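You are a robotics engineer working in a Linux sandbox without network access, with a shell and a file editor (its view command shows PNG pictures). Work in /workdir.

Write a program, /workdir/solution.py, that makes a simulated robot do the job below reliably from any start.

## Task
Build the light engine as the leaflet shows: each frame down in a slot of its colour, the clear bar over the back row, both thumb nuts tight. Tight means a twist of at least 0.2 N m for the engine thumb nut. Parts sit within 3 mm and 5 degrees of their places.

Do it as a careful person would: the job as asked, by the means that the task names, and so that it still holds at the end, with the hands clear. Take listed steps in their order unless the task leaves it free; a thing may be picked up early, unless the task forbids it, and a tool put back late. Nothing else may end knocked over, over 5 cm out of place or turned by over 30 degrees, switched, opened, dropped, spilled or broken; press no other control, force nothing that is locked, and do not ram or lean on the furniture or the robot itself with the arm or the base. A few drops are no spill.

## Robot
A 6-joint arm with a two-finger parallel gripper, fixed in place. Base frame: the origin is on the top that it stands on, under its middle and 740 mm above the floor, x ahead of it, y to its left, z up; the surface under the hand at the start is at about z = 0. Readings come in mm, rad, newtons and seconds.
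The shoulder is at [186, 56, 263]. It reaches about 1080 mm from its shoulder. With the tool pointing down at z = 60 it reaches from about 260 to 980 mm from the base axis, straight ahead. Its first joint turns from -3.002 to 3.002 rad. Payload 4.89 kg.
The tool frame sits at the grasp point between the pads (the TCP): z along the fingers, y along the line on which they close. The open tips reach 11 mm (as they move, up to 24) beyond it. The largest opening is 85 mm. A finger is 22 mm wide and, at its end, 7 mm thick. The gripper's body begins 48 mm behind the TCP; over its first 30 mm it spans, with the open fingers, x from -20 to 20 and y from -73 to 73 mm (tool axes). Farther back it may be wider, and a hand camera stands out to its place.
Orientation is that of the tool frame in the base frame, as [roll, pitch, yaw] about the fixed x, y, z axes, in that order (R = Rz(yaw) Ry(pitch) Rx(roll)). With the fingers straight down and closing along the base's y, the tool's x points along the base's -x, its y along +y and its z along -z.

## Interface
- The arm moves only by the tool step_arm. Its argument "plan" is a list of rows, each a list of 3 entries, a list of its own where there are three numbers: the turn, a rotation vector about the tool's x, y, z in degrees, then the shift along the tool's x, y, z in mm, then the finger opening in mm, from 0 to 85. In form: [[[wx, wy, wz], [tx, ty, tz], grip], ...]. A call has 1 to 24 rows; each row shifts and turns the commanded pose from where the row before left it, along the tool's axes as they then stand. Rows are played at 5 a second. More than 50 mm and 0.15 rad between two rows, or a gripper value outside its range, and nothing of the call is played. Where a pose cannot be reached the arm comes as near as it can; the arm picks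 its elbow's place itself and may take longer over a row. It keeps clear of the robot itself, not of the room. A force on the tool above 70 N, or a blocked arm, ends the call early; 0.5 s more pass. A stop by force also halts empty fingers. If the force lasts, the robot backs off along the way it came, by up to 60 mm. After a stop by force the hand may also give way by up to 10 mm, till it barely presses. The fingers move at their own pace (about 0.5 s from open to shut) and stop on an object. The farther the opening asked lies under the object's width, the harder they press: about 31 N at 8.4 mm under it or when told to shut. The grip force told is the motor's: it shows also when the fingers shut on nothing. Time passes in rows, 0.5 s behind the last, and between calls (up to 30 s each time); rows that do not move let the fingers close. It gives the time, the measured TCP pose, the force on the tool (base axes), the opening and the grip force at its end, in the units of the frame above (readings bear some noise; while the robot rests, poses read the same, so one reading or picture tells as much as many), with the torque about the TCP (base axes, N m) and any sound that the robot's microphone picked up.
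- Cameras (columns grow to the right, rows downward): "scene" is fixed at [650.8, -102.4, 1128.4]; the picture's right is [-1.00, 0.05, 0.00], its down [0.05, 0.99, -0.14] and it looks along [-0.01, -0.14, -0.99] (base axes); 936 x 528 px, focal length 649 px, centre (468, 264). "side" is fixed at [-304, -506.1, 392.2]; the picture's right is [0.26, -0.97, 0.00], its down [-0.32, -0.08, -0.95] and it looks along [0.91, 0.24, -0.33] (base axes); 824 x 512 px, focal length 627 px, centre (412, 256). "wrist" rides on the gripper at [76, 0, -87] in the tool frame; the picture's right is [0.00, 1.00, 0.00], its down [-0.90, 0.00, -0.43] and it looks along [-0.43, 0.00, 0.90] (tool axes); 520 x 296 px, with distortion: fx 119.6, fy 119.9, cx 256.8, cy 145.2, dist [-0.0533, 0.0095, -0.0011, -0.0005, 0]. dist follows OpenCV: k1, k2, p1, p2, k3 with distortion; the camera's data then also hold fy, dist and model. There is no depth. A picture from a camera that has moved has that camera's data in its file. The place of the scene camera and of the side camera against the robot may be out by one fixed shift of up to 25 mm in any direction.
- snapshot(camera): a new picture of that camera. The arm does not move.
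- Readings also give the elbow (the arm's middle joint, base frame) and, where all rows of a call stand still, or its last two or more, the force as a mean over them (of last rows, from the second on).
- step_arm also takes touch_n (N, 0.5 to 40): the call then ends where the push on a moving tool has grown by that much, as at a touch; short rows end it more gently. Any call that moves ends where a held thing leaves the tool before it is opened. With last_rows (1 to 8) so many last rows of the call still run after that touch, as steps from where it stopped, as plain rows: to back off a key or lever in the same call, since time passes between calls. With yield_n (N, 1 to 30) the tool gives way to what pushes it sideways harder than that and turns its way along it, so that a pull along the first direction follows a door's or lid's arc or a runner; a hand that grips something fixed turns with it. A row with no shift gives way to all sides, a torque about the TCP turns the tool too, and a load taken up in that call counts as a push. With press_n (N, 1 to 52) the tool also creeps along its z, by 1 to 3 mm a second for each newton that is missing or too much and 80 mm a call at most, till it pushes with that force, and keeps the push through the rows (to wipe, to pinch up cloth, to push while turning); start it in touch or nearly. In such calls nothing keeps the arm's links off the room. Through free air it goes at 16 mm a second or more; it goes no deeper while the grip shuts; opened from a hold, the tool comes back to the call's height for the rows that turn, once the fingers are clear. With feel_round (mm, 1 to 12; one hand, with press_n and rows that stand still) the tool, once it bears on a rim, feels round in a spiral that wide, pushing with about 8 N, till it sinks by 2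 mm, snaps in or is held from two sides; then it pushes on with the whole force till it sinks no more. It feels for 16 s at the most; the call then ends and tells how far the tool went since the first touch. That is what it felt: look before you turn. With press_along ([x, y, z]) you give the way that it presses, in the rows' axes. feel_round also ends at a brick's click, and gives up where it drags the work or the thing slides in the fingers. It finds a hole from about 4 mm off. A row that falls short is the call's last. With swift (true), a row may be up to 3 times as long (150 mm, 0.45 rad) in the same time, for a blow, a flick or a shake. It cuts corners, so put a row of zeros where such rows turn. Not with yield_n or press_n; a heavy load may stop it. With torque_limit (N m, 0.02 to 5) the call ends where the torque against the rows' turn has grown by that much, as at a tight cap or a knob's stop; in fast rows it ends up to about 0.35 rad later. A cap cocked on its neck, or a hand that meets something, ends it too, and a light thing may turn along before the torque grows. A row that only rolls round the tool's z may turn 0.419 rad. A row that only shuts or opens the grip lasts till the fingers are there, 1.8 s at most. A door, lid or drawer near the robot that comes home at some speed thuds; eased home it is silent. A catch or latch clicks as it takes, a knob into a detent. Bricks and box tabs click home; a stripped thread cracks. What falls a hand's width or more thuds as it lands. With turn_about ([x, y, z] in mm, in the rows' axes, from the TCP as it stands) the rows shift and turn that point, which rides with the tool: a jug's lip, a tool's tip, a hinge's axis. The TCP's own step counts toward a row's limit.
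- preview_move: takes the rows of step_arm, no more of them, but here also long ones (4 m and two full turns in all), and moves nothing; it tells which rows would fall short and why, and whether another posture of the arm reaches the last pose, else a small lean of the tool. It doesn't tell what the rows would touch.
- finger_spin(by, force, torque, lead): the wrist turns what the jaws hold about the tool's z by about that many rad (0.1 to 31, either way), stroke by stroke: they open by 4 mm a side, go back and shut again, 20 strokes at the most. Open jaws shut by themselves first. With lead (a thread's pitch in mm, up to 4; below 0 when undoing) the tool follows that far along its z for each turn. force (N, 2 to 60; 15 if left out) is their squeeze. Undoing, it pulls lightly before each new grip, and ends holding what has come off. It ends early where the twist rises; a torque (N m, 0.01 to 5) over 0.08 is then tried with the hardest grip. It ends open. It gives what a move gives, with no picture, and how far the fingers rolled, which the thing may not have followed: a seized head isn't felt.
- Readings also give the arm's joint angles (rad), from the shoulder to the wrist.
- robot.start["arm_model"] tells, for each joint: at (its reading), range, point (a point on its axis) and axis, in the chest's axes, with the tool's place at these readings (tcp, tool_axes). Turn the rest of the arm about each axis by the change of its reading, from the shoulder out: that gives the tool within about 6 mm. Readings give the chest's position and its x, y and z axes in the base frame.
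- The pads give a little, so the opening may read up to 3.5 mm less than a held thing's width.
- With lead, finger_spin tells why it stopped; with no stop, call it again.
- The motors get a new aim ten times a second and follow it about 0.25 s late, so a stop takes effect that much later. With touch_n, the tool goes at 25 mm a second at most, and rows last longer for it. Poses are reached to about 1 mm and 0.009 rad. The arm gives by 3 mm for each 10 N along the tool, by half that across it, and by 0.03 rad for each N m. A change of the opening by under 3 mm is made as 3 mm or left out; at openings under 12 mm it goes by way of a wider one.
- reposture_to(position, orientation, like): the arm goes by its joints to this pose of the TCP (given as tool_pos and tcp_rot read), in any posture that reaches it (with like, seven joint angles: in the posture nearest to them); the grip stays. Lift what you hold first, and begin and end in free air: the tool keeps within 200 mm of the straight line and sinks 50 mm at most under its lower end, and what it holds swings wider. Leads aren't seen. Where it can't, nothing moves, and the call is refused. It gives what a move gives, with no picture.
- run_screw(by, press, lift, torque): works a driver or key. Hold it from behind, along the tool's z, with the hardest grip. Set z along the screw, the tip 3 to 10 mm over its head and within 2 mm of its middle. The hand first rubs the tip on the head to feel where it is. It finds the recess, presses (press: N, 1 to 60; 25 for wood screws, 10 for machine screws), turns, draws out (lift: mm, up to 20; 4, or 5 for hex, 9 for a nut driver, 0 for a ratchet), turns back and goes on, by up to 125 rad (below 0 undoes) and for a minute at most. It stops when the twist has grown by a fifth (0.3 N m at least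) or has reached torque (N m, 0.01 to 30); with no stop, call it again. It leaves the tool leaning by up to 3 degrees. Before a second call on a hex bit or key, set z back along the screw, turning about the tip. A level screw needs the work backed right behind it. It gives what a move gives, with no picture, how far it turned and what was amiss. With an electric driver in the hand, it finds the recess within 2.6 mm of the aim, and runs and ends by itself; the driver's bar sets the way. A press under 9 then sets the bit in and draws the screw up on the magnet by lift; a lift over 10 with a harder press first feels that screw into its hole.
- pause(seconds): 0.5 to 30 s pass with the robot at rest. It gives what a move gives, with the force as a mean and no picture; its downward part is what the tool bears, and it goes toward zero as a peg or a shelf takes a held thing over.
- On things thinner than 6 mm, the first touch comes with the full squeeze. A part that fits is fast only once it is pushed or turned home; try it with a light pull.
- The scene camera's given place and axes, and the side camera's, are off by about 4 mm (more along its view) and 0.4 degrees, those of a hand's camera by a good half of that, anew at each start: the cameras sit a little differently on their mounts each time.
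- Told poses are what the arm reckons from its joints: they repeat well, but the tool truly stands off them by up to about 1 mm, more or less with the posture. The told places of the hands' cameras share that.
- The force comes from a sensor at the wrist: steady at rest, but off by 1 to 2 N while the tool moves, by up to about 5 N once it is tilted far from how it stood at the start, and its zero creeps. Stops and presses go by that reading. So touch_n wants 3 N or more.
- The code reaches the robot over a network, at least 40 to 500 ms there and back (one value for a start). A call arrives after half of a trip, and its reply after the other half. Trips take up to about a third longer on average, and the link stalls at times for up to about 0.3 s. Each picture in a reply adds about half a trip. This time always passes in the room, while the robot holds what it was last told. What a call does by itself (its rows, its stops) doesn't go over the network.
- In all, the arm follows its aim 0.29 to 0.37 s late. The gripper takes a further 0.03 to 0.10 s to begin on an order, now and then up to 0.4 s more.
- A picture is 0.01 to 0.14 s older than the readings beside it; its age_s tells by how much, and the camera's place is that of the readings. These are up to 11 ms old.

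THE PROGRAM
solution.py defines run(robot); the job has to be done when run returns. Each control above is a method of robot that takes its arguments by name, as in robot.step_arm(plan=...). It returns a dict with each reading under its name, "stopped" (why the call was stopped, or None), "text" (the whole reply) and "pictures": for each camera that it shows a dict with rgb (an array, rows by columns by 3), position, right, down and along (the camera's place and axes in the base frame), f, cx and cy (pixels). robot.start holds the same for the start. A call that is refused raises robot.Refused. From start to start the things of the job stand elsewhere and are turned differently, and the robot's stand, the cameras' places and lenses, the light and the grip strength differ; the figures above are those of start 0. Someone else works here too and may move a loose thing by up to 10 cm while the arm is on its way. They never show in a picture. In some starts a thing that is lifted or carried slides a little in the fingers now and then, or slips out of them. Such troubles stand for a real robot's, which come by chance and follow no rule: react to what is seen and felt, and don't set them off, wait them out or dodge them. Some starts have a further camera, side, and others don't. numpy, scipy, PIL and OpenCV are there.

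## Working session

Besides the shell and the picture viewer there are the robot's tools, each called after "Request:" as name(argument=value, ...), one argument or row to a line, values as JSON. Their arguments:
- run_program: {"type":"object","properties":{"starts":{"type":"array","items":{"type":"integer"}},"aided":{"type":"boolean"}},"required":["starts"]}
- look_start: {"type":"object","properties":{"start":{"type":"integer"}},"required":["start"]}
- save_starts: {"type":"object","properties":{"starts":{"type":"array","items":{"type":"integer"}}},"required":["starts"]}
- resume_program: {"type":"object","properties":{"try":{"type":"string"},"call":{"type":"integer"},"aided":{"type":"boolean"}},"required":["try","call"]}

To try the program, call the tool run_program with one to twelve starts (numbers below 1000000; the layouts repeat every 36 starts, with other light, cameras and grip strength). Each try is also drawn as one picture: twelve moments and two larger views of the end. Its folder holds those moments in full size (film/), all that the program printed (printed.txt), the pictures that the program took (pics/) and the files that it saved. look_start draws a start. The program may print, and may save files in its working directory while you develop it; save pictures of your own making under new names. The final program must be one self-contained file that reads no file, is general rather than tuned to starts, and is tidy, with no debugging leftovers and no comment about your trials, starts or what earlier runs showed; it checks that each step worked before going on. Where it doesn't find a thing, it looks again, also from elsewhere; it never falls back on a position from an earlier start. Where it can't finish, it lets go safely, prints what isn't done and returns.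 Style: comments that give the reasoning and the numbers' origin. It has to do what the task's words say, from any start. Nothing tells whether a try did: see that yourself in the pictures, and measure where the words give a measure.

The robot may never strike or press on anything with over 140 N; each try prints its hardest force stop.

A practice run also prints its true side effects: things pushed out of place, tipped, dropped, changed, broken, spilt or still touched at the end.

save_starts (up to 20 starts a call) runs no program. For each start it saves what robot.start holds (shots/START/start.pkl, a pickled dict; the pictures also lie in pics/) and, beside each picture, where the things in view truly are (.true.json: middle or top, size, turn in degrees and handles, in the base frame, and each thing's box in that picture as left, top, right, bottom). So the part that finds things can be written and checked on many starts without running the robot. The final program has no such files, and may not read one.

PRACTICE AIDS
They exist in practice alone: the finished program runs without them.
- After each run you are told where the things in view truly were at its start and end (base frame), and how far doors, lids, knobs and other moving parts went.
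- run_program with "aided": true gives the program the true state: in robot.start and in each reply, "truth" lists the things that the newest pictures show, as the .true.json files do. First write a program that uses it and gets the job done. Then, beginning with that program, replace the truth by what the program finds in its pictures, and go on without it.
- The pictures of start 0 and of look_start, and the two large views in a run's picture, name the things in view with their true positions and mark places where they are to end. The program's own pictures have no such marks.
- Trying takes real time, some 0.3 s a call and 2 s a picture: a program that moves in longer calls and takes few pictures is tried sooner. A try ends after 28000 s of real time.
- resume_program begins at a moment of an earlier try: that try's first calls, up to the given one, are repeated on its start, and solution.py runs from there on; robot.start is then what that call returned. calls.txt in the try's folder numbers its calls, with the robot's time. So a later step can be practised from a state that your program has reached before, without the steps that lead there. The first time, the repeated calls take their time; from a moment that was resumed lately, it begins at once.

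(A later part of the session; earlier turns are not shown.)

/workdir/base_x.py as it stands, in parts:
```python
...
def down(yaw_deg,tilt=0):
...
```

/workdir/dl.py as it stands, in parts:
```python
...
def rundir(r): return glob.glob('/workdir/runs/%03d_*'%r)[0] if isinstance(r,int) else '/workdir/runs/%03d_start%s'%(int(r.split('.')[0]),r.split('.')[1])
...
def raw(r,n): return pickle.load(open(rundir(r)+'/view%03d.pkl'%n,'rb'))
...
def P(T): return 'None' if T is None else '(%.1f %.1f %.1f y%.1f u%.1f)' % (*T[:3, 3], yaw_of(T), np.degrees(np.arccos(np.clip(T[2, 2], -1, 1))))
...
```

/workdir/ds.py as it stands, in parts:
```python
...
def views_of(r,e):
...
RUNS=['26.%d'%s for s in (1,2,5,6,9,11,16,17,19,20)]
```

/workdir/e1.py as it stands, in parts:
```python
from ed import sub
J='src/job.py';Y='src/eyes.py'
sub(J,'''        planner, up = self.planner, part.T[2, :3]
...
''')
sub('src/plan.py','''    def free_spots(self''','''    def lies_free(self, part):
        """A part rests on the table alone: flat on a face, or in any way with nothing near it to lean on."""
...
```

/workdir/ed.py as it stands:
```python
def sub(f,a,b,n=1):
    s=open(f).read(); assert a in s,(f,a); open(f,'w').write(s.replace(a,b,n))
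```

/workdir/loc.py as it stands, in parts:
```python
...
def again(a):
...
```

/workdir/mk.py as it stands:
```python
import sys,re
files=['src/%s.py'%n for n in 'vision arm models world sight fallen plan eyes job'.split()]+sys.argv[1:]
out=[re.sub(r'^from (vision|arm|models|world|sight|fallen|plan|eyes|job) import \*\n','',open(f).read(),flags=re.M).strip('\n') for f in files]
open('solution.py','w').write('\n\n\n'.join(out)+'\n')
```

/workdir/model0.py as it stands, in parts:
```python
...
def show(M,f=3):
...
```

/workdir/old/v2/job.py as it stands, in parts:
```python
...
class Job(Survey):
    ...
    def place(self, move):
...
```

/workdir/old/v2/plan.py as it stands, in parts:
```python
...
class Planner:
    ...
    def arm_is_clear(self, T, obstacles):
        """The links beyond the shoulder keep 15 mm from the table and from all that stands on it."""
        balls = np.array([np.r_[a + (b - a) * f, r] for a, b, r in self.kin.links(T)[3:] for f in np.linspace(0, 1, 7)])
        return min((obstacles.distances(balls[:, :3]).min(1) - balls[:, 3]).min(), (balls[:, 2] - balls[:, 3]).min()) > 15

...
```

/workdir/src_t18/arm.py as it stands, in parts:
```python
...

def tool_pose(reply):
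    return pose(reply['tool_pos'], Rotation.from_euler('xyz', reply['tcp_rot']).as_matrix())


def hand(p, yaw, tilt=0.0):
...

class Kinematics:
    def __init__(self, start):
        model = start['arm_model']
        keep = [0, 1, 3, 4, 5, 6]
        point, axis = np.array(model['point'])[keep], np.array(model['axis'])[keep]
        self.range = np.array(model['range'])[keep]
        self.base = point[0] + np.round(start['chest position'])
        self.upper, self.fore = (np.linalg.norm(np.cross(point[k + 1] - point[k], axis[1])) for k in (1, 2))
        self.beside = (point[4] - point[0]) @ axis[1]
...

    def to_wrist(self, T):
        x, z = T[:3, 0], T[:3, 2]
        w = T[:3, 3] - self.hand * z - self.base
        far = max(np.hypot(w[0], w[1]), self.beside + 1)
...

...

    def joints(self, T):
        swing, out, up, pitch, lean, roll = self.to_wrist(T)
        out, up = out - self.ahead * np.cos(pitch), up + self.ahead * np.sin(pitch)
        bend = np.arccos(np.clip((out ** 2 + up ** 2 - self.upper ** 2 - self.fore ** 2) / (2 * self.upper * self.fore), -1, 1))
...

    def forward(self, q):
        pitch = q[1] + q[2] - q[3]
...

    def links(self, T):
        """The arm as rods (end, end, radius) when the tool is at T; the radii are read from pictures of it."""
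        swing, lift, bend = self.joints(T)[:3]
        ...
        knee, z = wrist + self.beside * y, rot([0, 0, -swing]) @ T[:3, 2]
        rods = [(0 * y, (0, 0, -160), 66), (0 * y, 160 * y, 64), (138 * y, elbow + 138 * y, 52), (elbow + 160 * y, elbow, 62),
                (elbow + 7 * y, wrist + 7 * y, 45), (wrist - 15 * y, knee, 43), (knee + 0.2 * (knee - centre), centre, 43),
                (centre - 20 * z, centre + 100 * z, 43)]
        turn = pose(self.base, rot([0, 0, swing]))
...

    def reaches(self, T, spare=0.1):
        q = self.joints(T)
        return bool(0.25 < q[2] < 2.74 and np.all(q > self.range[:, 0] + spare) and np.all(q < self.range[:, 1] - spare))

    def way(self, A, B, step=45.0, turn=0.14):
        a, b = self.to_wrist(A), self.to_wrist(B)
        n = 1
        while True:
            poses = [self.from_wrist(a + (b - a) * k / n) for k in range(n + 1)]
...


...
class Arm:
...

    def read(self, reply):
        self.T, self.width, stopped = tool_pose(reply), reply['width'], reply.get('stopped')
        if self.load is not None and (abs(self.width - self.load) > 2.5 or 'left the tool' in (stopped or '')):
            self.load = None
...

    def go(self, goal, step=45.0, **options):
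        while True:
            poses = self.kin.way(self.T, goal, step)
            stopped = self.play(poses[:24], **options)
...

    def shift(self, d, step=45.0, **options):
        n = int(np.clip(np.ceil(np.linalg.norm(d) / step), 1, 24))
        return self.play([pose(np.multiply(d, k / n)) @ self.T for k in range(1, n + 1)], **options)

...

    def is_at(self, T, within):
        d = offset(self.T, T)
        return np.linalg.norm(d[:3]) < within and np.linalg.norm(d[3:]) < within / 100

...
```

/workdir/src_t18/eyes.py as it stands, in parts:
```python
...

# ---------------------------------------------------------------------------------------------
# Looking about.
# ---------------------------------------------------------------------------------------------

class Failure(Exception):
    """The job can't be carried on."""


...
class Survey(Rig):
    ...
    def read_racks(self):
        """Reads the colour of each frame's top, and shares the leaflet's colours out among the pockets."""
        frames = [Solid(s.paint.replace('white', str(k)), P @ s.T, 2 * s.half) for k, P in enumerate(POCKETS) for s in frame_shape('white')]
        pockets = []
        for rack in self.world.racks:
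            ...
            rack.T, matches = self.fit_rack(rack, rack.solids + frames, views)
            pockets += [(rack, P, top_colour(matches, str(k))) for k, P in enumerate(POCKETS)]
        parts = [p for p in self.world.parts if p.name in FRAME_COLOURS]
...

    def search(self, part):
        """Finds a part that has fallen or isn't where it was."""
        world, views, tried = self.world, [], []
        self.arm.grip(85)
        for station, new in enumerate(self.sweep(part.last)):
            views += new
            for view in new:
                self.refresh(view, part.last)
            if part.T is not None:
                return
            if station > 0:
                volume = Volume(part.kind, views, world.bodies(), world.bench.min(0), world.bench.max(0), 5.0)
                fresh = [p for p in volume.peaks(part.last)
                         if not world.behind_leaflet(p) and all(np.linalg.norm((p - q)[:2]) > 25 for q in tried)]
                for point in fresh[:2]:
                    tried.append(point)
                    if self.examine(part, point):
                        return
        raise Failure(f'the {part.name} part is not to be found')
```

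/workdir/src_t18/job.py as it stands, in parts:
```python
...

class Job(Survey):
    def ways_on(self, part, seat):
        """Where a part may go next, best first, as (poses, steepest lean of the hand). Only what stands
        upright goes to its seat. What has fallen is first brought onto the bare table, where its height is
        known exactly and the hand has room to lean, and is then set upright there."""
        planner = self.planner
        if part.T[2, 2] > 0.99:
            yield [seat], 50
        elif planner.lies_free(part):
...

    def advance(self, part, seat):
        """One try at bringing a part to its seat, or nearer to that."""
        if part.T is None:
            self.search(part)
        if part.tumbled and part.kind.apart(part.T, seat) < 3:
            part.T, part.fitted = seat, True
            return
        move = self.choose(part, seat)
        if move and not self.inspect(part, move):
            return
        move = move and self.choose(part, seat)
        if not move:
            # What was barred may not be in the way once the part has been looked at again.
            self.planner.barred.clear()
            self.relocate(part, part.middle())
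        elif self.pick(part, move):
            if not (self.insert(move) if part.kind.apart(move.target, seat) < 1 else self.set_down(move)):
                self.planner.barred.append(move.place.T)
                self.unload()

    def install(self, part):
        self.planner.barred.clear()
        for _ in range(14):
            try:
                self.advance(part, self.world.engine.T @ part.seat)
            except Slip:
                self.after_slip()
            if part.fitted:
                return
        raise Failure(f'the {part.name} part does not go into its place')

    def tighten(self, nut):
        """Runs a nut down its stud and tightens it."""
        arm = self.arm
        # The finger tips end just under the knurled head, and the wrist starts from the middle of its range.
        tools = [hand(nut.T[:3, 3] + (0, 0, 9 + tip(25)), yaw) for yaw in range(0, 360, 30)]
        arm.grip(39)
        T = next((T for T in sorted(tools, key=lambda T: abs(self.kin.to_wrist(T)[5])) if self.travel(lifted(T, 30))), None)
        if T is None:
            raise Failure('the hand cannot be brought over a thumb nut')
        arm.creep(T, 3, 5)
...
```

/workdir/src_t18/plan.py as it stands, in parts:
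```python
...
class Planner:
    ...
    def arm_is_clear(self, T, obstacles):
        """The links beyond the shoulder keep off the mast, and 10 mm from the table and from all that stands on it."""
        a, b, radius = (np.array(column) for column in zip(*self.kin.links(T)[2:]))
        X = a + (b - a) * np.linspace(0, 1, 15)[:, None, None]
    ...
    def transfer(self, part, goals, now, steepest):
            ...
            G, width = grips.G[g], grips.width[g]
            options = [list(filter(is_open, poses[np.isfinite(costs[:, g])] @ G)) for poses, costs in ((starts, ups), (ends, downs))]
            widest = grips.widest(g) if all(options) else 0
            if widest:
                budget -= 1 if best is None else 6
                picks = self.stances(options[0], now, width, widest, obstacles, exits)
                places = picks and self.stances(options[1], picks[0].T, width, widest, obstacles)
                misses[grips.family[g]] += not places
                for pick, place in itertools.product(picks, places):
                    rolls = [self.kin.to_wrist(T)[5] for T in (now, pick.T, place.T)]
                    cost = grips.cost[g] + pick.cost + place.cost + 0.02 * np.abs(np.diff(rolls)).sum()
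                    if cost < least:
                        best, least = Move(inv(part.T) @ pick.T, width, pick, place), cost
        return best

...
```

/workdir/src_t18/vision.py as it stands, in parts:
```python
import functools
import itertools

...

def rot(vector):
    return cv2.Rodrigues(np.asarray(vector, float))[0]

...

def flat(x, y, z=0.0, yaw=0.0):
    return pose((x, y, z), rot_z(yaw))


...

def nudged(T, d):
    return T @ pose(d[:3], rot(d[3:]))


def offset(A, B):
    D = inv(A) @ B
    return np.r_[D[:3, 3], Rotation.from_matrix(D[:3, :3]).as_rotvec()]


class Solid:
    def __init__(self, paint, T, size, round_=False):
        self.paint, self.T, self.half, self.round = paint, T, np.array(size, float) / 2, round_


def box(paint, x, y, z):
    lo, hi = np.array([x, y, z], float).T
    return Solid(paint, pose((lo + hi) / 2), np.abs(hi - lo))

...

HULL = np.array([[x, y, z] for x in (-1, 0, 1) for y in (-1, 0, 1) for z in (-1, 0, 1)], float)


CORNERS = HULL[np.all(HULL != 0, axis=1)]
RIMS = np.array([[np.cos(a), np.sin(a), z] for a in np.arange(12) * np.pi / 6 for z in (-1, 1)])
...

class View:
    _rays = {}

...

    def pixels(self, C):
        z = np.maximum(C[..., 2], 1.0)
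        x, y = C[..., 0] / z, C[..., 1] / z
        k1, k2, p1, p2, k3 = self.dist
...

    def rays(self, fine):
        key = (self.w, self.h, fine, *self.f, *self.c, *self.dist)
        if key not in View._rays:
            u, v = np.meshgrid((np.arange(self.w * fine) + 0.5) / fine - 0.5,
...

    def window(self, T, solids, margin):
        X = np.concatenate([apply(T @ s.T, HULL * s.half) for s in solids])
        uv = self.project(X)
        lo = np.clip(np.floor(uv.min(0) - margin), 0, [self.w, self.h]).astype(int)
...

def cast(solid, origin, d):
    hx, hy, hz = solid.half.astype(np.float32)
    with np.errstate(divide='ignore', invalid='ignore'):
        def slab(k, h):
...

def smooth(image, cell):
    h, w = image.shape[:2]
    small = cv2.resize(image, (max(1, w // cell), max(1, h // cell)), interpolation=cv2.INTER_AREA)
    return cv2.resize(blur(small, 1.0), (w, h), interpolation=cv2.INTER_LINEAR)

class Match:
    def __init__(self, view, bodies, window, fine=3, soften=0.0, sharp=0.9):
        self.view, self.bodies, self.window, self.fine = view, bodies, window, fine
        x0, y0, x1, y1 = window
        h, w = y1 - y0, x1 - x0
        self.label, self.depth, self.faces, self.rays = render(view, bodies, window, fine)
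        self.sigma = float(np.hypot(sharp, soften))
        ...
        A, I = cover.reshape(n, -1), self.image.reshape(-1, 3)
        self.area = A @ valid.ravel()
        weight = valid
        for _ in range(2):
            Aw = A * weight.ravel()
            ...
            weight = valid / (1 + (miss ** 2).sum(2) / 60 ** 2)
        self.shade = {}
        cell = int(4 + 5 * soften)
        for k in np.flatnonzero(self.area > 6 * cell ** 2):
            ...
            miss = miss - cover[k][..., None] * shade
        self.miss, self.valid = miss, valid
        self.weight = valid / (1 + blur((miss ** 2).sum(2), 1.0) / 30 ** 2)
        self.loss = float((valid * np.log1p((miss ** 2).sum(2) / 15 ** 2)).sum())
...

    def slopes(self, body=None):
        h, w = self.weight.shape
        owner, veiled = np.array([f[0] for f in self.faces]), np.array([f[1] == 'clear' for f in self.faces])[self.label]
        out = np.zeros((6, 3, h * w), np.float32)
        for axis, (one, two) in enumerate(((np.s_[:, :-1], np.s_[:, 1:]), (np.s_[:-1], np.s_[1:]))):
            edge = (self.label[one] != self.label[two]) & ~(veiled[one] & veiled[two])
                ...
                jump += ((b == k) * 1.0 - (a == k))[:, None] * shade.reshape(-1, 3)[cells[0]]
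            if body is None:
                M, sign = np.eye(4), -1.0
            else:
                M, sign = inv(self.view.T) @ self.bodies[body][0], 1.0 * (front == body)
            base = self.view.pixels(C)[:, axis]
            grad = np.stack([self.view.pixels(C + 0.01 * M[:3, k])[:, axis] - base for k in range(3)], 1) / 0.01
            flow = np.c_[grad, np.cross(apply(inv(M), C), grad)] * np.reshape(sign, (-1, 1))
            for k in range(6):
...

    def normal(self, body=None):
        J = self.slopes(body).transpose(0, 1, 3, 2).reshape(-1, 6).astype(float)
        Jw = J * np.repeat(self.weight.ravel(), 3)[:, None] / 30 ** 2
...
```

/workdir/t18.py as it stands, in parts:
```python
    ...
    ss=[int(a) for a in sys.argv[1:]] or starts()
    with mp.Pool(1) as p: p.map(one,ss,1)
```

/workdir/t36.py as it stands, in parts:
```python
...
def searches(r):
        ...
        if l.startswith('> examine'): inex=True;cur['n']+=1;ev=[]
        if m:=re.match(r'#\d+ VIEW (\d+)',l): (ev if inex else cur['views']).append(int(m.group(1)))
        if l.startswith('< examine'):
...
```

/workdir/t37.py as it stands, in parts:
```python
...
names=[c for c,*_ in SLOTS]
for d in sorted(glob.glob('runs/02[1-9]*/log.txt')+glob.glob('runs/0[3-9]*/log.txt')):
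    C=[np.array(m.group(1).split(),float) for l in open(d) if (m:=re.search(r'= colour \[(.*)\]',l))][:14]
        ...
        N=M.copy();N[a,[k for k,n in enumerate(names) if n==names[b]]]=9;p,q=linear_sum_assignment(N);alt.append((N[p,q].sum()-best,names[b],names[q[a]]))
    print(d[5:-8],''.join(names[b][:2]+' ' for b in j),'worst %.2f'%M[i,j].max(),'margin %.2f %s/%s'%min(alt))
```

```bash
cd /workdir; export OMP_NUM_THREADS=1 OPENBLAS_NUM_THREADS=1; cat > t38.py <<'E'
from ds import *
names=[c for c,*_ in SLOTS]
def margin(C):
    M=np.array([[colour_miss(c,n) for n in names] for c in C]);i,j=linear_sum_assignment(M);best=M[i,j].sum();alt=[]
    for a,b in zip(i,j):
        N=M.copy();N[a,[k for k,n in enumerate(names) if n==names[b]]]=9;p,q=linear_sum_assignment(N);alt.append((N[p,q].sum()-best,names[b],names[q[a]]))
    return [names[b] for b in j],'worst %.2f'%M[i,j].max()+' margin %.2f %s/%s'%min(alt)
allc={}
for r in RUNS+['24.0','24.12','24.9']:
    L=[l.strip() for l in open(rundir(r)+'/log.txt')];a=next(i for i,l in enumerate(L) if l.startswith('> read_racks'));b=next(i for i,l in enumerate(L) if l.startswith('< read_racks'))
    ns=[int(m.group(1)) for l in L[a:b] if (m:=re.match(r'#\d+ VIEW (\d+)',l))]
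    j,vs=views_of(r,dict(views=ns));w=j.world;Ts=raw(r,ns[-1]+1)['state']['racks']
    for p in w.parts:
        if p.name in FRAME_COLOURS: p.T=None;p.rack=None
    out=[]
    for base in ('white','red'):
        frames=[Solid(s.paint.replace(base,str(k)).replace('ribbon','ribbon%d'%k),P@s.T,2*s.half) for k,P in enumerate(POCKETS) for s in frame_shape(base)];C=[];R=[]
        for q,rack in enumerate(w.racks):
            rack.T=Ts[q];T,m=fit(vs[2*q:2*q+2],w.bodies([rack]),rack.solids+frames,rack.T,(3,3,0,0,0,1),softs=(1,.5,0))
            C+=[top_colour(m,str(k)) for k in range(7)]
        nm,txt=margin(C);out.append(txt)
        for n,c in zip(nm,C): allc.setdefault((base,n),[]).append(c)
    print(r,' | '.join(out),''.join(n[:2]+' ' for n in nm),flush=True)
for (b,n),c in sorted(allc.items(),key=lambda x:x[0][::-1]): print(b,n,np.median(c,0).round(),np.std(c,0).round(),PAINT[n])
E
python3 t38.py
```

```text
26.1 worst 0.21 margin 0.13 orange/red | worst 0.06 margin 0.20 orange/red te wh ye pi bl br wh gr or br pu br re or 
26.2 worst 0.19 margin 0.05 orange/red | worst 0.05 margin 0.18 orange/red gr or br pu br re or wh br bl pi ye wh te 
26.5 worst 0.24 margin 0.10 blue/purple | worst 0.09 margin 0.16 orange/red wh br bl pi ye wh te gr or br pu br re or 
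26.6 worst 0.20 margin 0.14 orange/red | worst 0.08 margin 0.20 pink/white te wh ye pi bl br wh or re br pu br or gr 
26.9 worst 0.19 margin 0.06 orange/red | worst 0.05 margin 0.16 orange/red te wh ye pi bl br wh or re br pu br or gr 
26.11 worst 0.18 margin 0.12 orange/red | worst 0.10 margin 0.21 orange/red te wh ye pi bl br wh or re br pu br or gr 
26.16 worst 0.20 margin 0.14 blue/purple | worst 0.08 margin 0.24 orange/red wh br bl pi ye wh te or re br pu br or gr 
26.17 worst 0.14 margin 0.14 orange/red | worst 0.09 margin 0.18 orange/red wh br bl pi ye wh te or re br pu br or gr 
26.19 worst 0.21 margin 0.14 blue/purple | worst 0.13 margin 0.19 orange/red wh br bl pi ye wh te gr or br pu br re or 
26.20 worst 0.20 margin 0.08 orange/red | worst 0.05 margin 0.18 orange/red te wh ye pi bl br wh or re br pu br or gr 
24.0 worst 0.22 margin 0.08 orange/red | worst 0.05 margin 0.19 orange/red te wh ye pi bl br wh gr or br pu br re or 
24.12 worst 0.19 margin 0.05 orange/red | worst 0.08 margin 0.17 orange/red te wh ye pi bl br wh or re br pu br or gr 
24.9 worst 0.20 margin 0.06 orange/red | worst 0.05 margin 0.17 orange/red te wh ye pi bl br wh or re br pu br or gr 
red blue [ 58.  77. 125.] [6. 6. 8.] [ 52.  72. 122.]
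white blue [69. 72. 88.] [6. 6. 5.] [ 52.  72. 122.]
red brown [84. 69. 57.] [7. 8. 8.] [88. 73. 64.]
white brown [86. 72. 61.] [6. 7. 7.] [88. 73. 64.]
red green [ 64. 112.  71.] [6. 7. 6.] [ 62. 110.  68.]
white green [68. 92. 51.] [5. 5. 5.] [ 62. 110.  68.]
red orange [209. 119.  56.] [13.  8.  8.] [205. 118.  66.]
white orange [211. 120.  59.] [13.  8.  8.] [205. 118.  66.]
red pink [219. 159. 171.] [12.  8.  8.] [186. 128. 142.]
white pink [221. 158. 170.] [10.  7.  7.] [186. 128. 142.]
red purple [121.  92. 158.] [6. 5. 9.] [120.  88. 160.]
white purple [123.  94. 160.] [5. 6. 8.] [120.  88. 160.]
red red [133.  49.  41.] [10.  7.  6.] [135.  55.  52.]
white red [121.  58.  38.] [9. 3. 3.] [135.  55.  52.]
red teal [ 80. 175. 171.] [3. 6. 6.] [ 70. 148. 143.]
white teal [ 83. 177. 174.] [4. 5. 5.] [ 70. 148. 143.]
red white [223. 228. 217.] [13. 13. 11.] [187. 192. 181.]
white white [222. 229. 217.] [12. 12. 10.] [187. 192. 181.]
red yellow [222. 194.  79.] [11.  9.  7.] [215. 185.  78.]
white yellow [221. 195.  82.] [11.  8.  6.] [215. 185.  78.]
```

```bash
cd /workdir; export OMP_NUM_THREADS=1 OPENBLAS_NUM_THREADS=1
cat > e2.py <<'E'
from ed import sub
J='src/job.py';Y='src/eyes.py'
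sub(Y,'''        frames = [Solid(s.paint.replace('white', str(k)), P @ s.T, 2 * s.half) for k, P in enumerate(POCKETS) for s in frame_shape('white')]
''','''        # Each frame is drawn with a ribbon, so that the ribbons that there are don't tint the tops under them.
        frames = [Solid(f'{k} {s.paint}', P @ s.T, 2 * s.half) for k, P in enumerate(POCKETS) for s in frame_shape('red')]
''')
sub(Y,"top_colour(matches, str(k))","top_colour(matches, f'{k} red')")
s=open(Y).read();a=s.index('    def search(')
s=s[:a]+'''    def search(self, part):
        """Finds a part that has fallen or isn't where it was."""
        world, views, tried = self.world, [], []
        self.arm.grip(85)
        for station, (*close, scene) in enumerate(self.sweep(part.last)):
            views += close
            for view in close + [scene]:
                self.refresh(view, part.last)
            if part.T is not None:
                return
            if station > 0:
                # The scene camera looks into the lamps' glare on whatever lies flat, so it has half a vote.
                scene.valid = scene.valid / 2
                points = Volume(part.kind, views + [scene], world.bodies(), world.bench.min(0), world.bench.max(0), 5.0).peaks(part.last)
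                # Among the guides a pale part hardly stands out, but there it doesn't bounce far either.
                points.insert(1, np.r_[part.last[:2], 30])
                fresh = (p for p in points if not world.behind_leaflet(p) and all(np.linalg.norm((p - q)[:2]) > 25 for q in tried))
                for point in itertools.islice(fresh, 2):
                    tried.append(point)
                    if self.examine(part, point):
                        return
        raise Failure(f'the {part.name} part is not to be found')
'''
open(Y,'w').write(s)
s=open(J).read();a=s.index('    def advance(')
s=s[:a]+'''    def advance(self, part, seat):
        """One try at bringing a part to its seat, or nearer to that."""
        if part.T is None:
            self.search(part)
        # A part may have dropped into its seat. A nut is on its stud however far it has been run down.
        here = lifted(seat, min(part.T[2, 3] - seat[2, 3], 0)) if part.name == 'nut' else seat
        if part.kind.apart(part.T, here) < 3:
            part.T, part.fitted = here, True
            return
        move = self.choose(part, seat)
        if move and not self.inspect(part, move):
            return
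        move = move and self.choose(part, seat)
        if not move:
            # What was barred may not be in the way once the part has been looked at again.
            self.planner.barred.clear()
            self.relocate(part, part.middle())
        elif self.pick(part, move):
            if not (self.insert(move) if part.kind.apart(move.target, seat) < 1 else self.set_down(move)):
                self.planner.barred.append(move.place.T)
                self.unload()

    def install(self, part):
        """Brings a part to its seat. One that has fallen takes up to four moves, and may slip again in each."""
        self.planner.barred.clear()
        for _ in range(16):
            try:
                self.advance(part, self.world.engine.T @ part.seat)
            except Slip:
                self.after_slip()
            if part.fitted:
                return
        raise Failure(f'the {part.name} part does not go into its place')

    def tighten(self, nut):
        """Runs a nut down its stud; True if the twist has risen to the mark and the nut is seen down on the bar."""
        arm = self.arm
        # The finger tips end just under the knurled head, and the wrist starts from the middle of its range.
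        tools = [hand(nut.T[:3, 3] + (0, 0, 9 + tip(25)), yaw) for yaw in range(0, 360, 30)]
        arm.grip(39)
        T = next((T for T in sorted(tools, key=lambda T: abs(self.kin.to_wrist(T)[5])) if self.travel(lifted(T, 30))), None)
        if T is None:
            raise Failure('the hand cannot be brought over a thumb nut')
        arm.creep(T, 3, 5)
        # Up to ten turns of 1 mm, of which it needs six, and half as much again as the 0.2 N m that count as tight.
        spins = (arm.read(self.robot.finger_spin(by=12.5, force=15, lead=1.0, torque=0.3)) for _ in range(5))
        stopped = next(filter(None, spins), '')
        arm.opening = 39
        self.retreat()
        nut.T = lifted(nut.T, POST_TOP + 3 - nut.T[2, 3])
        return 'torque asked' in stopped and self.stands_fitted(nut, [self.view()])

    def fasten(self, nut):
        for _ in range(3):
            self.install(nut)
            if self.tighten(nut):
                self.tight.append(nut)
                return
            self.relocate(nut, nut.middle())
        raise Failure('a thumb nut does not come tight')

    def doubtful(self, parts):
        """Those of the fitted parts that don't show in their seats from the engine's front and back."""
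        engine = self.world.engine
        self.arm.grip(85)
        views = [view for yaw in self.yaws_from(yaw_of(engine.T) + 90, 2) for view in self.look(engine.T[:3, 3], 130, [yaw, yaw + 30, yaw - 30])]
        return [part for part in parts if not self.stands_fitted(part, views)]

    def recheck(self, parts):
        """Looks fitted parts over, since a later one may have fallen on them, and fits anew what isn't in its seat."""
        for part in self.doubtful(parts):
            self.relocate(part, part.middle())
            self.install(part)

    def build(self):
        self.survey()
        *optics, bar, left, right = self.world.parts
        for part in optics:
            self.install(part)
        # The bar shuts the back row in, so all is checked before it goes on.
        self.recheck(optics)
        self.install(bar)
        self.fasten(left)
        self.fasten(right)
        self.recheck([part for part in optics if part.seat[1, 3] != BACK_ROW])

    def withdraw(self):
        """Sets down what is in the hand, and rises clear of the work."""
        if self.held:
            self.arm.load = None
            self.unload()
        self.arm.go(self.planner.raised(self.arm.T, self.body(), CRUISE + 40), 15, touch_n=10)

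    def undone(self):
        missing = [part.name for part in self.world.parts if not part.fitted]
        return f'not fitted: {", ".join(missing) or "nothing"}; thumb nuts tight: {len(self.tight)} of 2'


def run(robot):
    job = Job(robot)
    try:
        job.build()
        print('Done: every part is in its place and both thumb nuts are tight.')
    except (Failure, robot.Refused) as reason:
        print(f'Not done, as {reason}; {job.undone()}.')
        with contextlib.suppress(Failure, robot.Refused):
            job.withdraw()
'''
s=s.replace('''class Job(Survey):
''','''class Job(Survey):
    """Takes the parts to their seats one by one."""

    def __init__(self, robot):
        super().__init__(robot)
        self.tight = []    # the nuts that have been tightened

''')
open(J,'w').write(s)
sub('src/vision.py','import functools\n','import contextlib\nimport functools\n')
E
python3 e2.py; grep -n "endswith('.')\|== 'clear'" src/*.py | cut -c1-120; cat t18.out | tail -n +18 | cut -c1-200
```

```text
src/vision.py:170:    for number, s, M, part in sorted(shown, key=lambda item: item[1].paint == 'clear'):
src/vision.py:176:            sides = (0, 0, 2) if s.paint.endswith('.') else (0, 1, 2)
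src/vision.py:177:            sides, side = np.unique(label[part][hit], return_inverse=True) if s.paint == 'clear' else 
src/vision.py:234:        owner, veiled = np.array([f[0] for f in self.faces]), np.array([f[1] == 'clear' for f in self.
```

```bash
cd /workdir; ps aux | grep t18 | head -3 | cut -c1-150; tail -3 t18.out
```

```text
agent    11348  0.0  0.0   4320  2640 ?        S    14:06   0:00 grep t18
15 29s 
16 31s pri:t30 w30 o44/44 c1.1/1.1 
17 29s 
```

```bash
cd /workdir; cat > e3.py <<'E'
from ed import sub
V='src/vision.py';A='src/arm.py'
sub(V,'''import contextlib
''','''"""Builds the light engine: the prism, 14 frames, the fan and the lens, then the clear bar and two thumb nuts.

Every thing is modelled by a few boxes and discs. Its pose is found by drawing the model into a camera's
picture and moving it until the two agree. The engine, which is bolted down, also serves to calibrate the
cameras. Each part is then moved by the same cycle: choose a grip that has room at both ends, look from
just above, take it, look at it over its seat, lower it by touch, let go, and look whether it is down.
A part that falls is sought, stood upright on the bare table if need be, and taken again.

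Lengths are in mm. Poses are 4 x 4 matrices, in the base frame unless another is named.
"""
import contextlib
''')
sub(V,'''def rot(vector):
''','''# ---------------------------------------------------------------------------------------------
# Poses and solids.
# ---------------------------------------------------------------------------------------------

def rot(vector):
''')
sub(V,'''def flat(x, y, z=0.0, yaw=0.0):
''','''def flat(x, y, z=0.0, yaw=0.0):
    """An upright pose, turned by yaw degrees."""
''')
sub(V,'''def nudged(T, d):
''','''def nudged(T, d):
    """T shifted by d[:3] and turned by the rotation vector d[3:], in its own axes."""
''')
sub(V,'''def offset(A, B):
''','''def offset(A, B):
    """The nudge that takes A to B."""
''')
sub(V,'''class Solid:
''','''class Solid:
    """A box, or a disc about its z, with its middle at T."""

''')
sub(V,'''def box(paint, x, y, z):
''','''def box(paint, x, y, z):
    """x, y and z are each (from, to)."""
''')
sub(V,'''HULL = np.array([[x, y, z] for x in (-1, 0, 1) for y in (-1, 0, 1) for z in (-1, 0, 1)], float)


CORNERS''','''# A wide lens bends straight edges, so a box's extent in a picture is taken from the middles of its edges too.
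HULL = np.array([[x, y, z] for x in (-1, 0, 1) for y in (-1, 0, 1) for z in (-1, 0, 1)], float)
CORNERS''')
sub(V,'''class View:
    _rays''','''# ---------------------------------------------------------------------------------------------
# Drawing models, and comparing the drawing with a picture.
# ---------------------------------------------------------------------------------------------

class View:
    """A picture with its camera's pose T and lens; `valid` weighs its pixels."""
    _rays''')
sub(V,'''    def pixels(self, C):
''','''    def pixels(self, C):
        """Where points in the camera's frame show. The lens formula is cut off well outside the picture."""
''')
sub(V,'''    def rays(self, fine):
''','''    def rays(self, fine):
        """The slopes (x / z, y / z) of fine x fine rays through each pixel, found by inverting the lens step by step."""
''')
sub(V,'''    def window(self, T, solids, margin):
''','''    def window(self, T, solids, margin):
        """The pixels (left, top, right, bottom) round a body."""
''')
sub(V,'''def cast(solid, origin, d):
''','''def cast(solid, origin, d):
    """Rays origin + t d in a solid's frame: the t at which they enter it, whether they do, and the axis of that face."""
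''')
sub(V,'''def smooth(image, cell):
''','''def smooth(image, cell):
    """A quick, wide blur."""
''')
sub(V,'''class Match:
''','''class Match:
    """How well a drawing of bodies explains a window of a view. Light and colours differ, so each face is
    given the colour that suits the picture best, and only the places of the edges are judged. `soften`
    blurs both sides, so that edges draw each other from farther off; `sharp` is the camera's own blur in pixels."""

''')
sub(V,'''        self.area = A @ valid.ravel()
''','''        self.area = A @ valid.ravel()
        # The faces' colours by least squares; the second round discounts highlights and things that aren't modelled.
''')
sub(V,'''        self.shade = {}
''','''        # Shadows make the colour of a large face drift, which is taken from its inside, away from the edges.
        self.shade = {}
''')
sub(V,'''        self.miss, self.valid = miss, valid
''','''        # Grain stays under 15 levels; far larger misses are something else than a misplaced edge, and weigh less.
        self.miss = miss
''')
sub(V,'''    def slopes(self, body=None):
''','''    def slopes(self, body):
        """How the drawing changes with each of the six nudges of a body: an edge moves with the nearer
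        of its two faces, and trades one's colour for the other's."""
''')
sub(V,'''            if body is None:
                M, sign = np.eye(4), -1.0
            else:
                M, sign = inv(self.view.T) @ self.bodies[body][0], 1.0 * (front == body)
''','')
sub(V,'''        out = np.zeros((6, 3, h * w), np.float32)
''','''        M, out = inv(self.view.T) @ self.bodies[body][0], np.zeros((6, 3, h * w), np.float32)
''')
sub(V,"* np.reshape(sign, (-1, 1))","* (front == body)[:, None]")
sub(V,'''    def normal(self, body=None):
''','''    def normal(self, body=0):
        """The normal equations for the nudge of a body that lessens the miss most."""
''')
sub(A,'''def tool_pose(reply):
''','''# ---------------------------------------------------------------------------------------------
# The arm.
# ---------------------------------------------------------------------------------------------

def tool_pose(reply):
''')
sub(A,'''class Kinematics:
    def __init__(self, start):
        model = start['arm_model']
        keep = [0, 1, 3, 4, 5, 6]
''','''class Kinematics:
    """The arm's geometry, from the robot's own model: it swings about z, three parallel joints move it
    in an upright plane, and two more lean and roll the tool."""

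    def __init__(self, start):
        model = start['arm_model']
        keep = [0, 1, 3, 4, 5, 6]    # the third of the seven readings belongs to no joint
''')
sub(A,'''    def to_wrist(self, T):
''','''    def to_wrist(self, T):
        """A tool pose as the swing, the wrist's place (out, up) in the arm's plane, and the tool's pitch, lean and roll."""
''')
sub(A,'''    def joints(self, T):
''','''    def joints(self, T):
        """The joint angles for a tool pose, with the elbow up."""
''')
s=open(A).read();a=s.index('    def forward(');b=s.index('    def links(');open(A,'w').write(s[:a]+s[b:])
sub(A,'''    def reaches(self, T, spare=0.1):
''','''    def reaches(self, T, spare=0.1):
        """The elbow is neither stretched nor folded flat, and every joint has some range to spare."""
''')
sub(A,'''    def way(self, A, B, step=45.0, turn=0.14):
''','''    def way(self, A, B, step=45.0, turn=0.14):
        """Poses from A to B that lie within a row's limits (50 mm, 0.15 rad) of each other. Going evenly in the
        wrist's coordinates leads round the robot's base, and never rolls the wrist through its stop."""
''')
sub(A,'''    def read(self, reply):
''','''    def read(self, reply):
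        """Takes in a reply. A rigid part that stays put keeps the opening to well within 2.5 mm."""
''')
sub(A,'''    def go(self, goal, step=45.0, **options):
''','''    def go(self, goal, step=45.0, **options):
        """To a pose, in as many calls of 24 rows as it takes."""
''')
sub(A,'''    def shift(self, d, step=45.0, **options):
''','''    def shift(self, d, step=45.0, **options):
        """In a straight line, by d."""
''')
sub(A,'''    def is_at(self, T, within):
''','''    def is_at(self, T, within):
        """Within so many mm, and as many hundredths of a radian."""
''')
E
python3 e3.py; grep -n "forward(\|\.normal(\|match.valid\|m\.valid" src/*.py | cut -c1-140; tail -3 t18.out
```

```text
src/eyes.py:117:            scatter = 9 * np.linalg.inv(match.normal()[0]) + np.diag([0.2 ** 2] * 3 + [0.0007 ** 2] * 3)
src/fallen.py:114:             [T[:3, :3] @ rot(lean) for T in flats for lean in dice.normal(0, (0.4, 0.15, 0.1), (700, 3))])
src/sight.py:183:                h, b = matches[-1].normal(0)
15 29s 
16 31s pri:t30 w30 o44/44 c1.1/1.1 
17 29s 
```

```bash
cd /workdir; export OMP_NUM_THREADS=1 OPENBLAS_NUM_THREADS=1; sed -i 's/normal(0)$/normal()/' src/sight.py; sleep 100; tail -n +17 t18.out | cut -c1-600
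```

```text
17 29s 
```

```bash
cd /workdir; export OMP_NUM_THREADS=1 OPENBLAS_NUM_THREADS=1; cat > t39.py <<'E'
import sys
from t18 import *
import collections
s=int(sys.argv[1]);W=load(s);S=start(s);k=Kinematics(S);P=Planner(W,k);now=tool_pose(S)
print('engine',W.engine.T[:2,3],yaw_of(W.engine.T),'leaflet',W.leaflet.T[:2,3],yaw_of(W.leaflet.T),'base',k.base,'now',now[:3,3])
for p in W.parts:
    if p.T is None: continue
    out=[]
    for T in (p.T,W.engine.T@p.seat):
        H=[hand(T[:3,3]+(0,0,50),y) for y in range(0,360,90)];ob=P.obstacles([p])
        out.append('%s reach %d clear %d'%(T[:2,3].round(),sum(k.reaches(h) for h in H),sum(P.arm_is_clear(h,ob) for h in H)))
    print(p.name,' | '.join(out))
E
timeout 100 python3 t39.py 18
```

```text
engine [ 492.3 -281.9] -0.020291010688175168 leaflet [ 429.9 -145.4] 0.7297089893118249 base [ 59.   0. 263.] now [622.6 129.3 350.4]
prism [ 185. -312.] reach 3 clear 0 | [ 440. -282.] reach 4 clear 4
red [ 251. -385.] reach 3 clear 0 | [ 406. -282.] reach 4 clear 4
green [ 260. -205.] reach 0 clear 0 | [ 440. -248.] reach 4 clear 4
blue [ 749. -318.] reach 4 clear 4 | [ 474. -282.] reach 4 clear 4
brown [ 748. -354.] reach 4 clear 4 | [ 364. -206.] reach 4 clear 4
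brown [ 256. -277.] reach 4 clear 0 | [ 364. -282.] reach 4 clear 4
brown [ 253. -349.] reach 3 clear 0 | [ 516. -282.] reach 4 clear 4
yellow [ 752. -246.] reach 4 clear 4 | [ 516. -206.] reach 4 clear 4
purple [ 254. -313.] reach 3 clear 0 | [ 440. -206.] reach 4 clear 4
orange [ 258. -241.] reach 4 clear 0 | [ 364. -244.] reach 4 clear 4
orange [ 249. -421.] reach 3 clear 0 | [ 402. -206.] reach 4 clear 4
teal [ 754. -174.] reach 4 clear 4 | [ 552. -206.] reach 4 clear 4
pink [ 751. -282.] reach 4 clear 4 | [ 578. -206.] reach 4 clear 4
white [ 753. -210.] reach 4 clear 4 | [ 604. -206.] reach 4 clear 4
white [ 747. -389.] reach 4 clear 4 | [ 630. -206.] reach 4 clear 4
fan [ 854. -427.] reach 4 clear 0 | [ 605. -282.] reach 4 clear 4
lens [ 976. -286.] reach 0 clear 0 | [ 440. -346.] reach 4 clear 4
bar [ 484. -462.] reach 4 clear 0 | [ 492. -206.] reach 4 clear 4
nut [ 217. -482.] reach 3 clear 0 | [ 328. -206.] reach 4 clear 4
nut [ 106. -417.] reach 4 clear 0 | [ 656. -206.] reach 4 clear 4
```

View /workdir/shots/18/pics/000_scene.png

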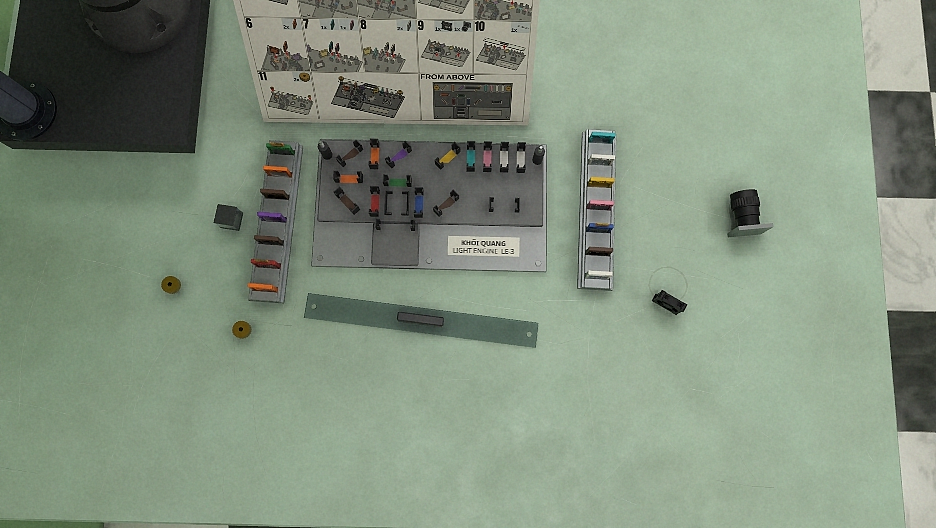

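```bash
cd /workdir; export OMP_NUM_THREADS=1 OPENBLAS_NUM_THREADS=1; pkill -f t18.py; cat > t39.py <<'E'
import sys
from t18 import *
for s in starts():
    W=load(s);S=start(s);k=Kinematics(S);P=Planner(W,k)
    if W.leaflet.T is None: print(s,'no leaflet');continue
    B=Boxes([(W.leaflet.T,W.leaflet.solids)]);worst=np.full(8,999.);who=['']*8
    for T,n in [(p.T,p.name) for p in W.parts if p.T is not None]+[(W.engine.T@p.seat,'seat') for p in W.parts]+[(tool_pose(S)@pose((0,0,50)),'START')]:
        H=hand(T[:3,3]+(0,0,50),0)
        for q,(a,b,r) in enumerate(k.links(H)):
            d=B.distances(a+(b-a)*np.linspace(0,1,30)[:,None]).min()-r
            if d<worst[q]: worst[q]=d;who[q]=n[:4]
    if worst.min()<40: print(s,'leaflet',W.leaflet.T[:2,3].round(),round(yaw_of(W.leaflet.T)),k.base,' '.join('%d:%.0f %s'%(q,worst[q],who[q]) for q in range(8) if worst[q]<40))
E
timeout 300 python3 t39.py; ls shots/18/pics shots/32/pics
```

```text
1 leaflet [453. -13.] -2 [ 59.   0. 263.] 1:9 STAR 2:-10 lens 3:8 lens
5 leaflet [487.  -1.] 3 [ 60.   0. 263.] 1:23 purp 2:9 lens
6 leaflet [522. -93.] 1 [ 60.   0. 263.] 1:29 red 2:-9 lens
9 leaflet [626. -90.] 0 [ 59.   0. 263.] 2:30 fan
10 leaflet [ 575. -115.] 1 [ 60.   0. 263.] 2:-44 lens 3:-24 lens 5:28 fan 6:24 fan
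15 no leaflet
16 leaflet [493. -81.] -1 [ 60.   0. 263.] 1:9 brow 2:21 fan
17 leaflet [ 624. -121.] 1 [ 59.   0. 263.] 2:36 fan
18 leaflet [ 430. -145.] 1 [ 59.   0. 263.] 1:-64 nut 2:-44 lens 3:-16 lens
19 leaflet [577. -91.] -3 [ 60.   0. 263.] 2:21 fan
21 no leaflet
24 leaflet [611.  67.] 2 [ 59.   0. 263.] 3:36 lens
26 no leaflet
30 leaflet [ 595. -112.] -2 [ 60.   0. 263.] 2:-13 lens 3:6 lens
32 leaflet [ 459. -101.] -1 [ 60.   0. 263.] 1:-24 bar 2:7 lens
33 leaflet [ 502. -107.] 5 [ 59.   0. 263.] 1:-0 gree 2:-10 lens
34 leaflet [484. -96.] -1 [ 59.   0. 263.] 1:-3 oran 2:24 whit
40 leaflet [715. -40.] 2 [ 59.   0. 263.] 3:25 fan
shots/18/pics:
000_scene.json
000_scene.png
000_scene.true.json
000_side.json
000_side.png
000_side.true.json
000_wrist.json
000_wrist.png
000_wrist.true.json

shots/32/pics:
000_scene.json
000_scene.png
000_scene.true.json
000_side.json
000_side.png
000_side.true.json
000_wrist.json
000_wrist.png
000_wrist.true.json
```

```bash
cd /workdir; export OMP_NUM_THREADS=1 OPENBLAS_NUM_THREADS=1
python3 - <<'E'
from ed import sub
sub('src/arm.py','''        rods = [(0 * y, (0, 0, -160), 66), (0 * y, 160 * y, 64), (138 * y, elbow + 138 * y, 52), (elbow + 160 * y, elbow, 62),
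                (elbow + 7 * y, wrist + 7 * y, 45), (wrist - 15 * y, knee, 43), (knee + 0.2 * (knee - centre), centre, 43),
                (centre - 20 * z, centre + 100 * z, 43)]''','''        rods = [(0 * y, (0, 0, -160), 66), (0 * y, 160 * y, 64), (138 * y, 0.3 * elbow + 138 * y, 52),
                (0.3 * elbow + 138 * y, elbow + 138 * y, 52), (elbow + 160 * y, elbow, 62), (elbow + 7 * y, wrist + 7 * y, 45),
                (wrist - 15 * y, knee, 43), (knee + 0.2 * (knee - centre), centre, 43), (centre - 20 * z, centre + 100 * z, 43)]''')
sub('src/arm.py','''        """The arm as rods (end, end, radius) when the tool is at T; the radii are read from pictures of it."""''',
'''        """The arm as rods (end, end, radius) when the tool is at T, the first three being its shoulder.
        The radii are read from pictures of it."""''')
F='src/plan.py'
sub(F,'self.kin.links(T)[2:]','self.kin.links(T)[3:]')
sub(F,'''            options = [list(filter(is_open, poses[np.isfinite(costs[:, g])] @ G)) for poses, costs in ((starts, ups), (ends, downs))]
            widest = grips.widest(g) if all(options) else 0
            if widest:
                budget -= 1 if best is None else 6
                picks = self.stances(options[0], now, width, widest, obstacles, exits)
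                places = picks and self.stances(options[1], picks[0].T, width, widest, obstacles)
                misses[grips.family[g]] += not places
                for pick, place in itertools.product(picks, places):
                    rolls = [self.kin.to_wrist(T)[5] for T in (now, pick.T, place.T)]
                    cost = grips.cost[g] + pick.cost + place.cost + 0.02 * np.abs(np.diff(rolls)).sum()
                    if cost < least:
                        best, least = Move(inv(part.T) @ pick.T, width, pick, place), cost
''','''            picks = list(filter(is_open, starts[np.isfinite(ups[:, g])] @ G))
            places = picks and list(filter(is_open, ends[np.isfinite(downs[:, g])] @ G))
            if places:
                budget -= 1 if best is None else 6
                widest = grips.widest(g)
                picks = self.stances(picks, now, width, widest, obstacles, exits)
                places = picks and self.stances(places, picks[0].T, width, widest, obstacles)
            misses[grips.family[g]] += not places
            for pick, place in itertools.product(picks, places):
                rolls = [self.kin.to_wrist(T)[5] for T in (now, pick.T, place.T)]
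                cost = grips.cost[g] + pick.cost + place.cost + 0.02 * np.abs(np.diff(rolls)).sum()
                if cost < least:
                    best, least = Move(inv(part.T) @ pick.T, width, pick, place), cost
''')
E
sed -i "s#src_t18#src#; s#mp.Pool(1)#mp.Pool(2)#" t18.py; rm -rf src_t18; timeout 560 python3 t18.py 18 32 33 34 1 6 10 30 | cut -c1-700
```

```text
18 34s 
32 38s 
33 29s 
34 30s 
1 13s red:? | gre:? | bro:? | bro:? | pur:? | ora:? | ora:? | len:t30 w6 o20/20 c1.1/1.2  | nut:? | nut:?
10 22s pri:? | len:t30 w52 o66/66 c1.1/1.1  | nut:?
6 31s 
30 28s 
```

View /workdir/shots/18/pics/000_side.png

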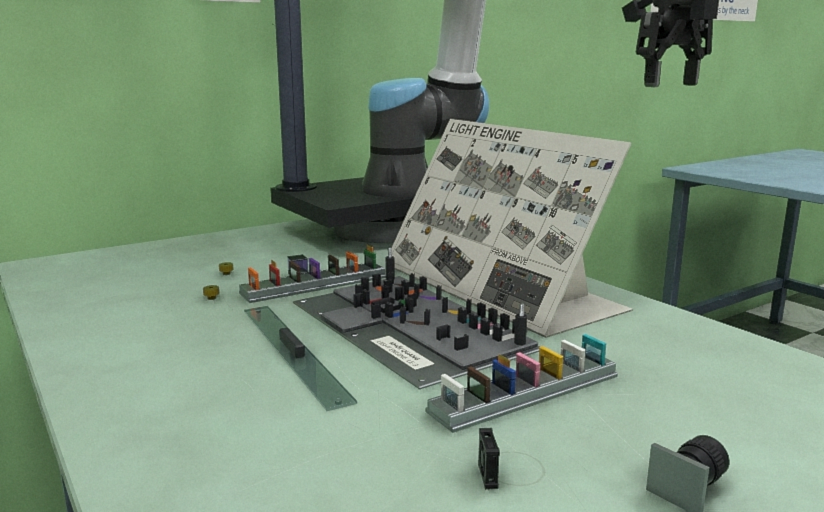

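```bash
cd /workdir; python3 mk.py dev.py; python3 -c "import solution"; python3 -m pyflakes solution.py 2>/dev/null | head
```

```text
(no output)
```

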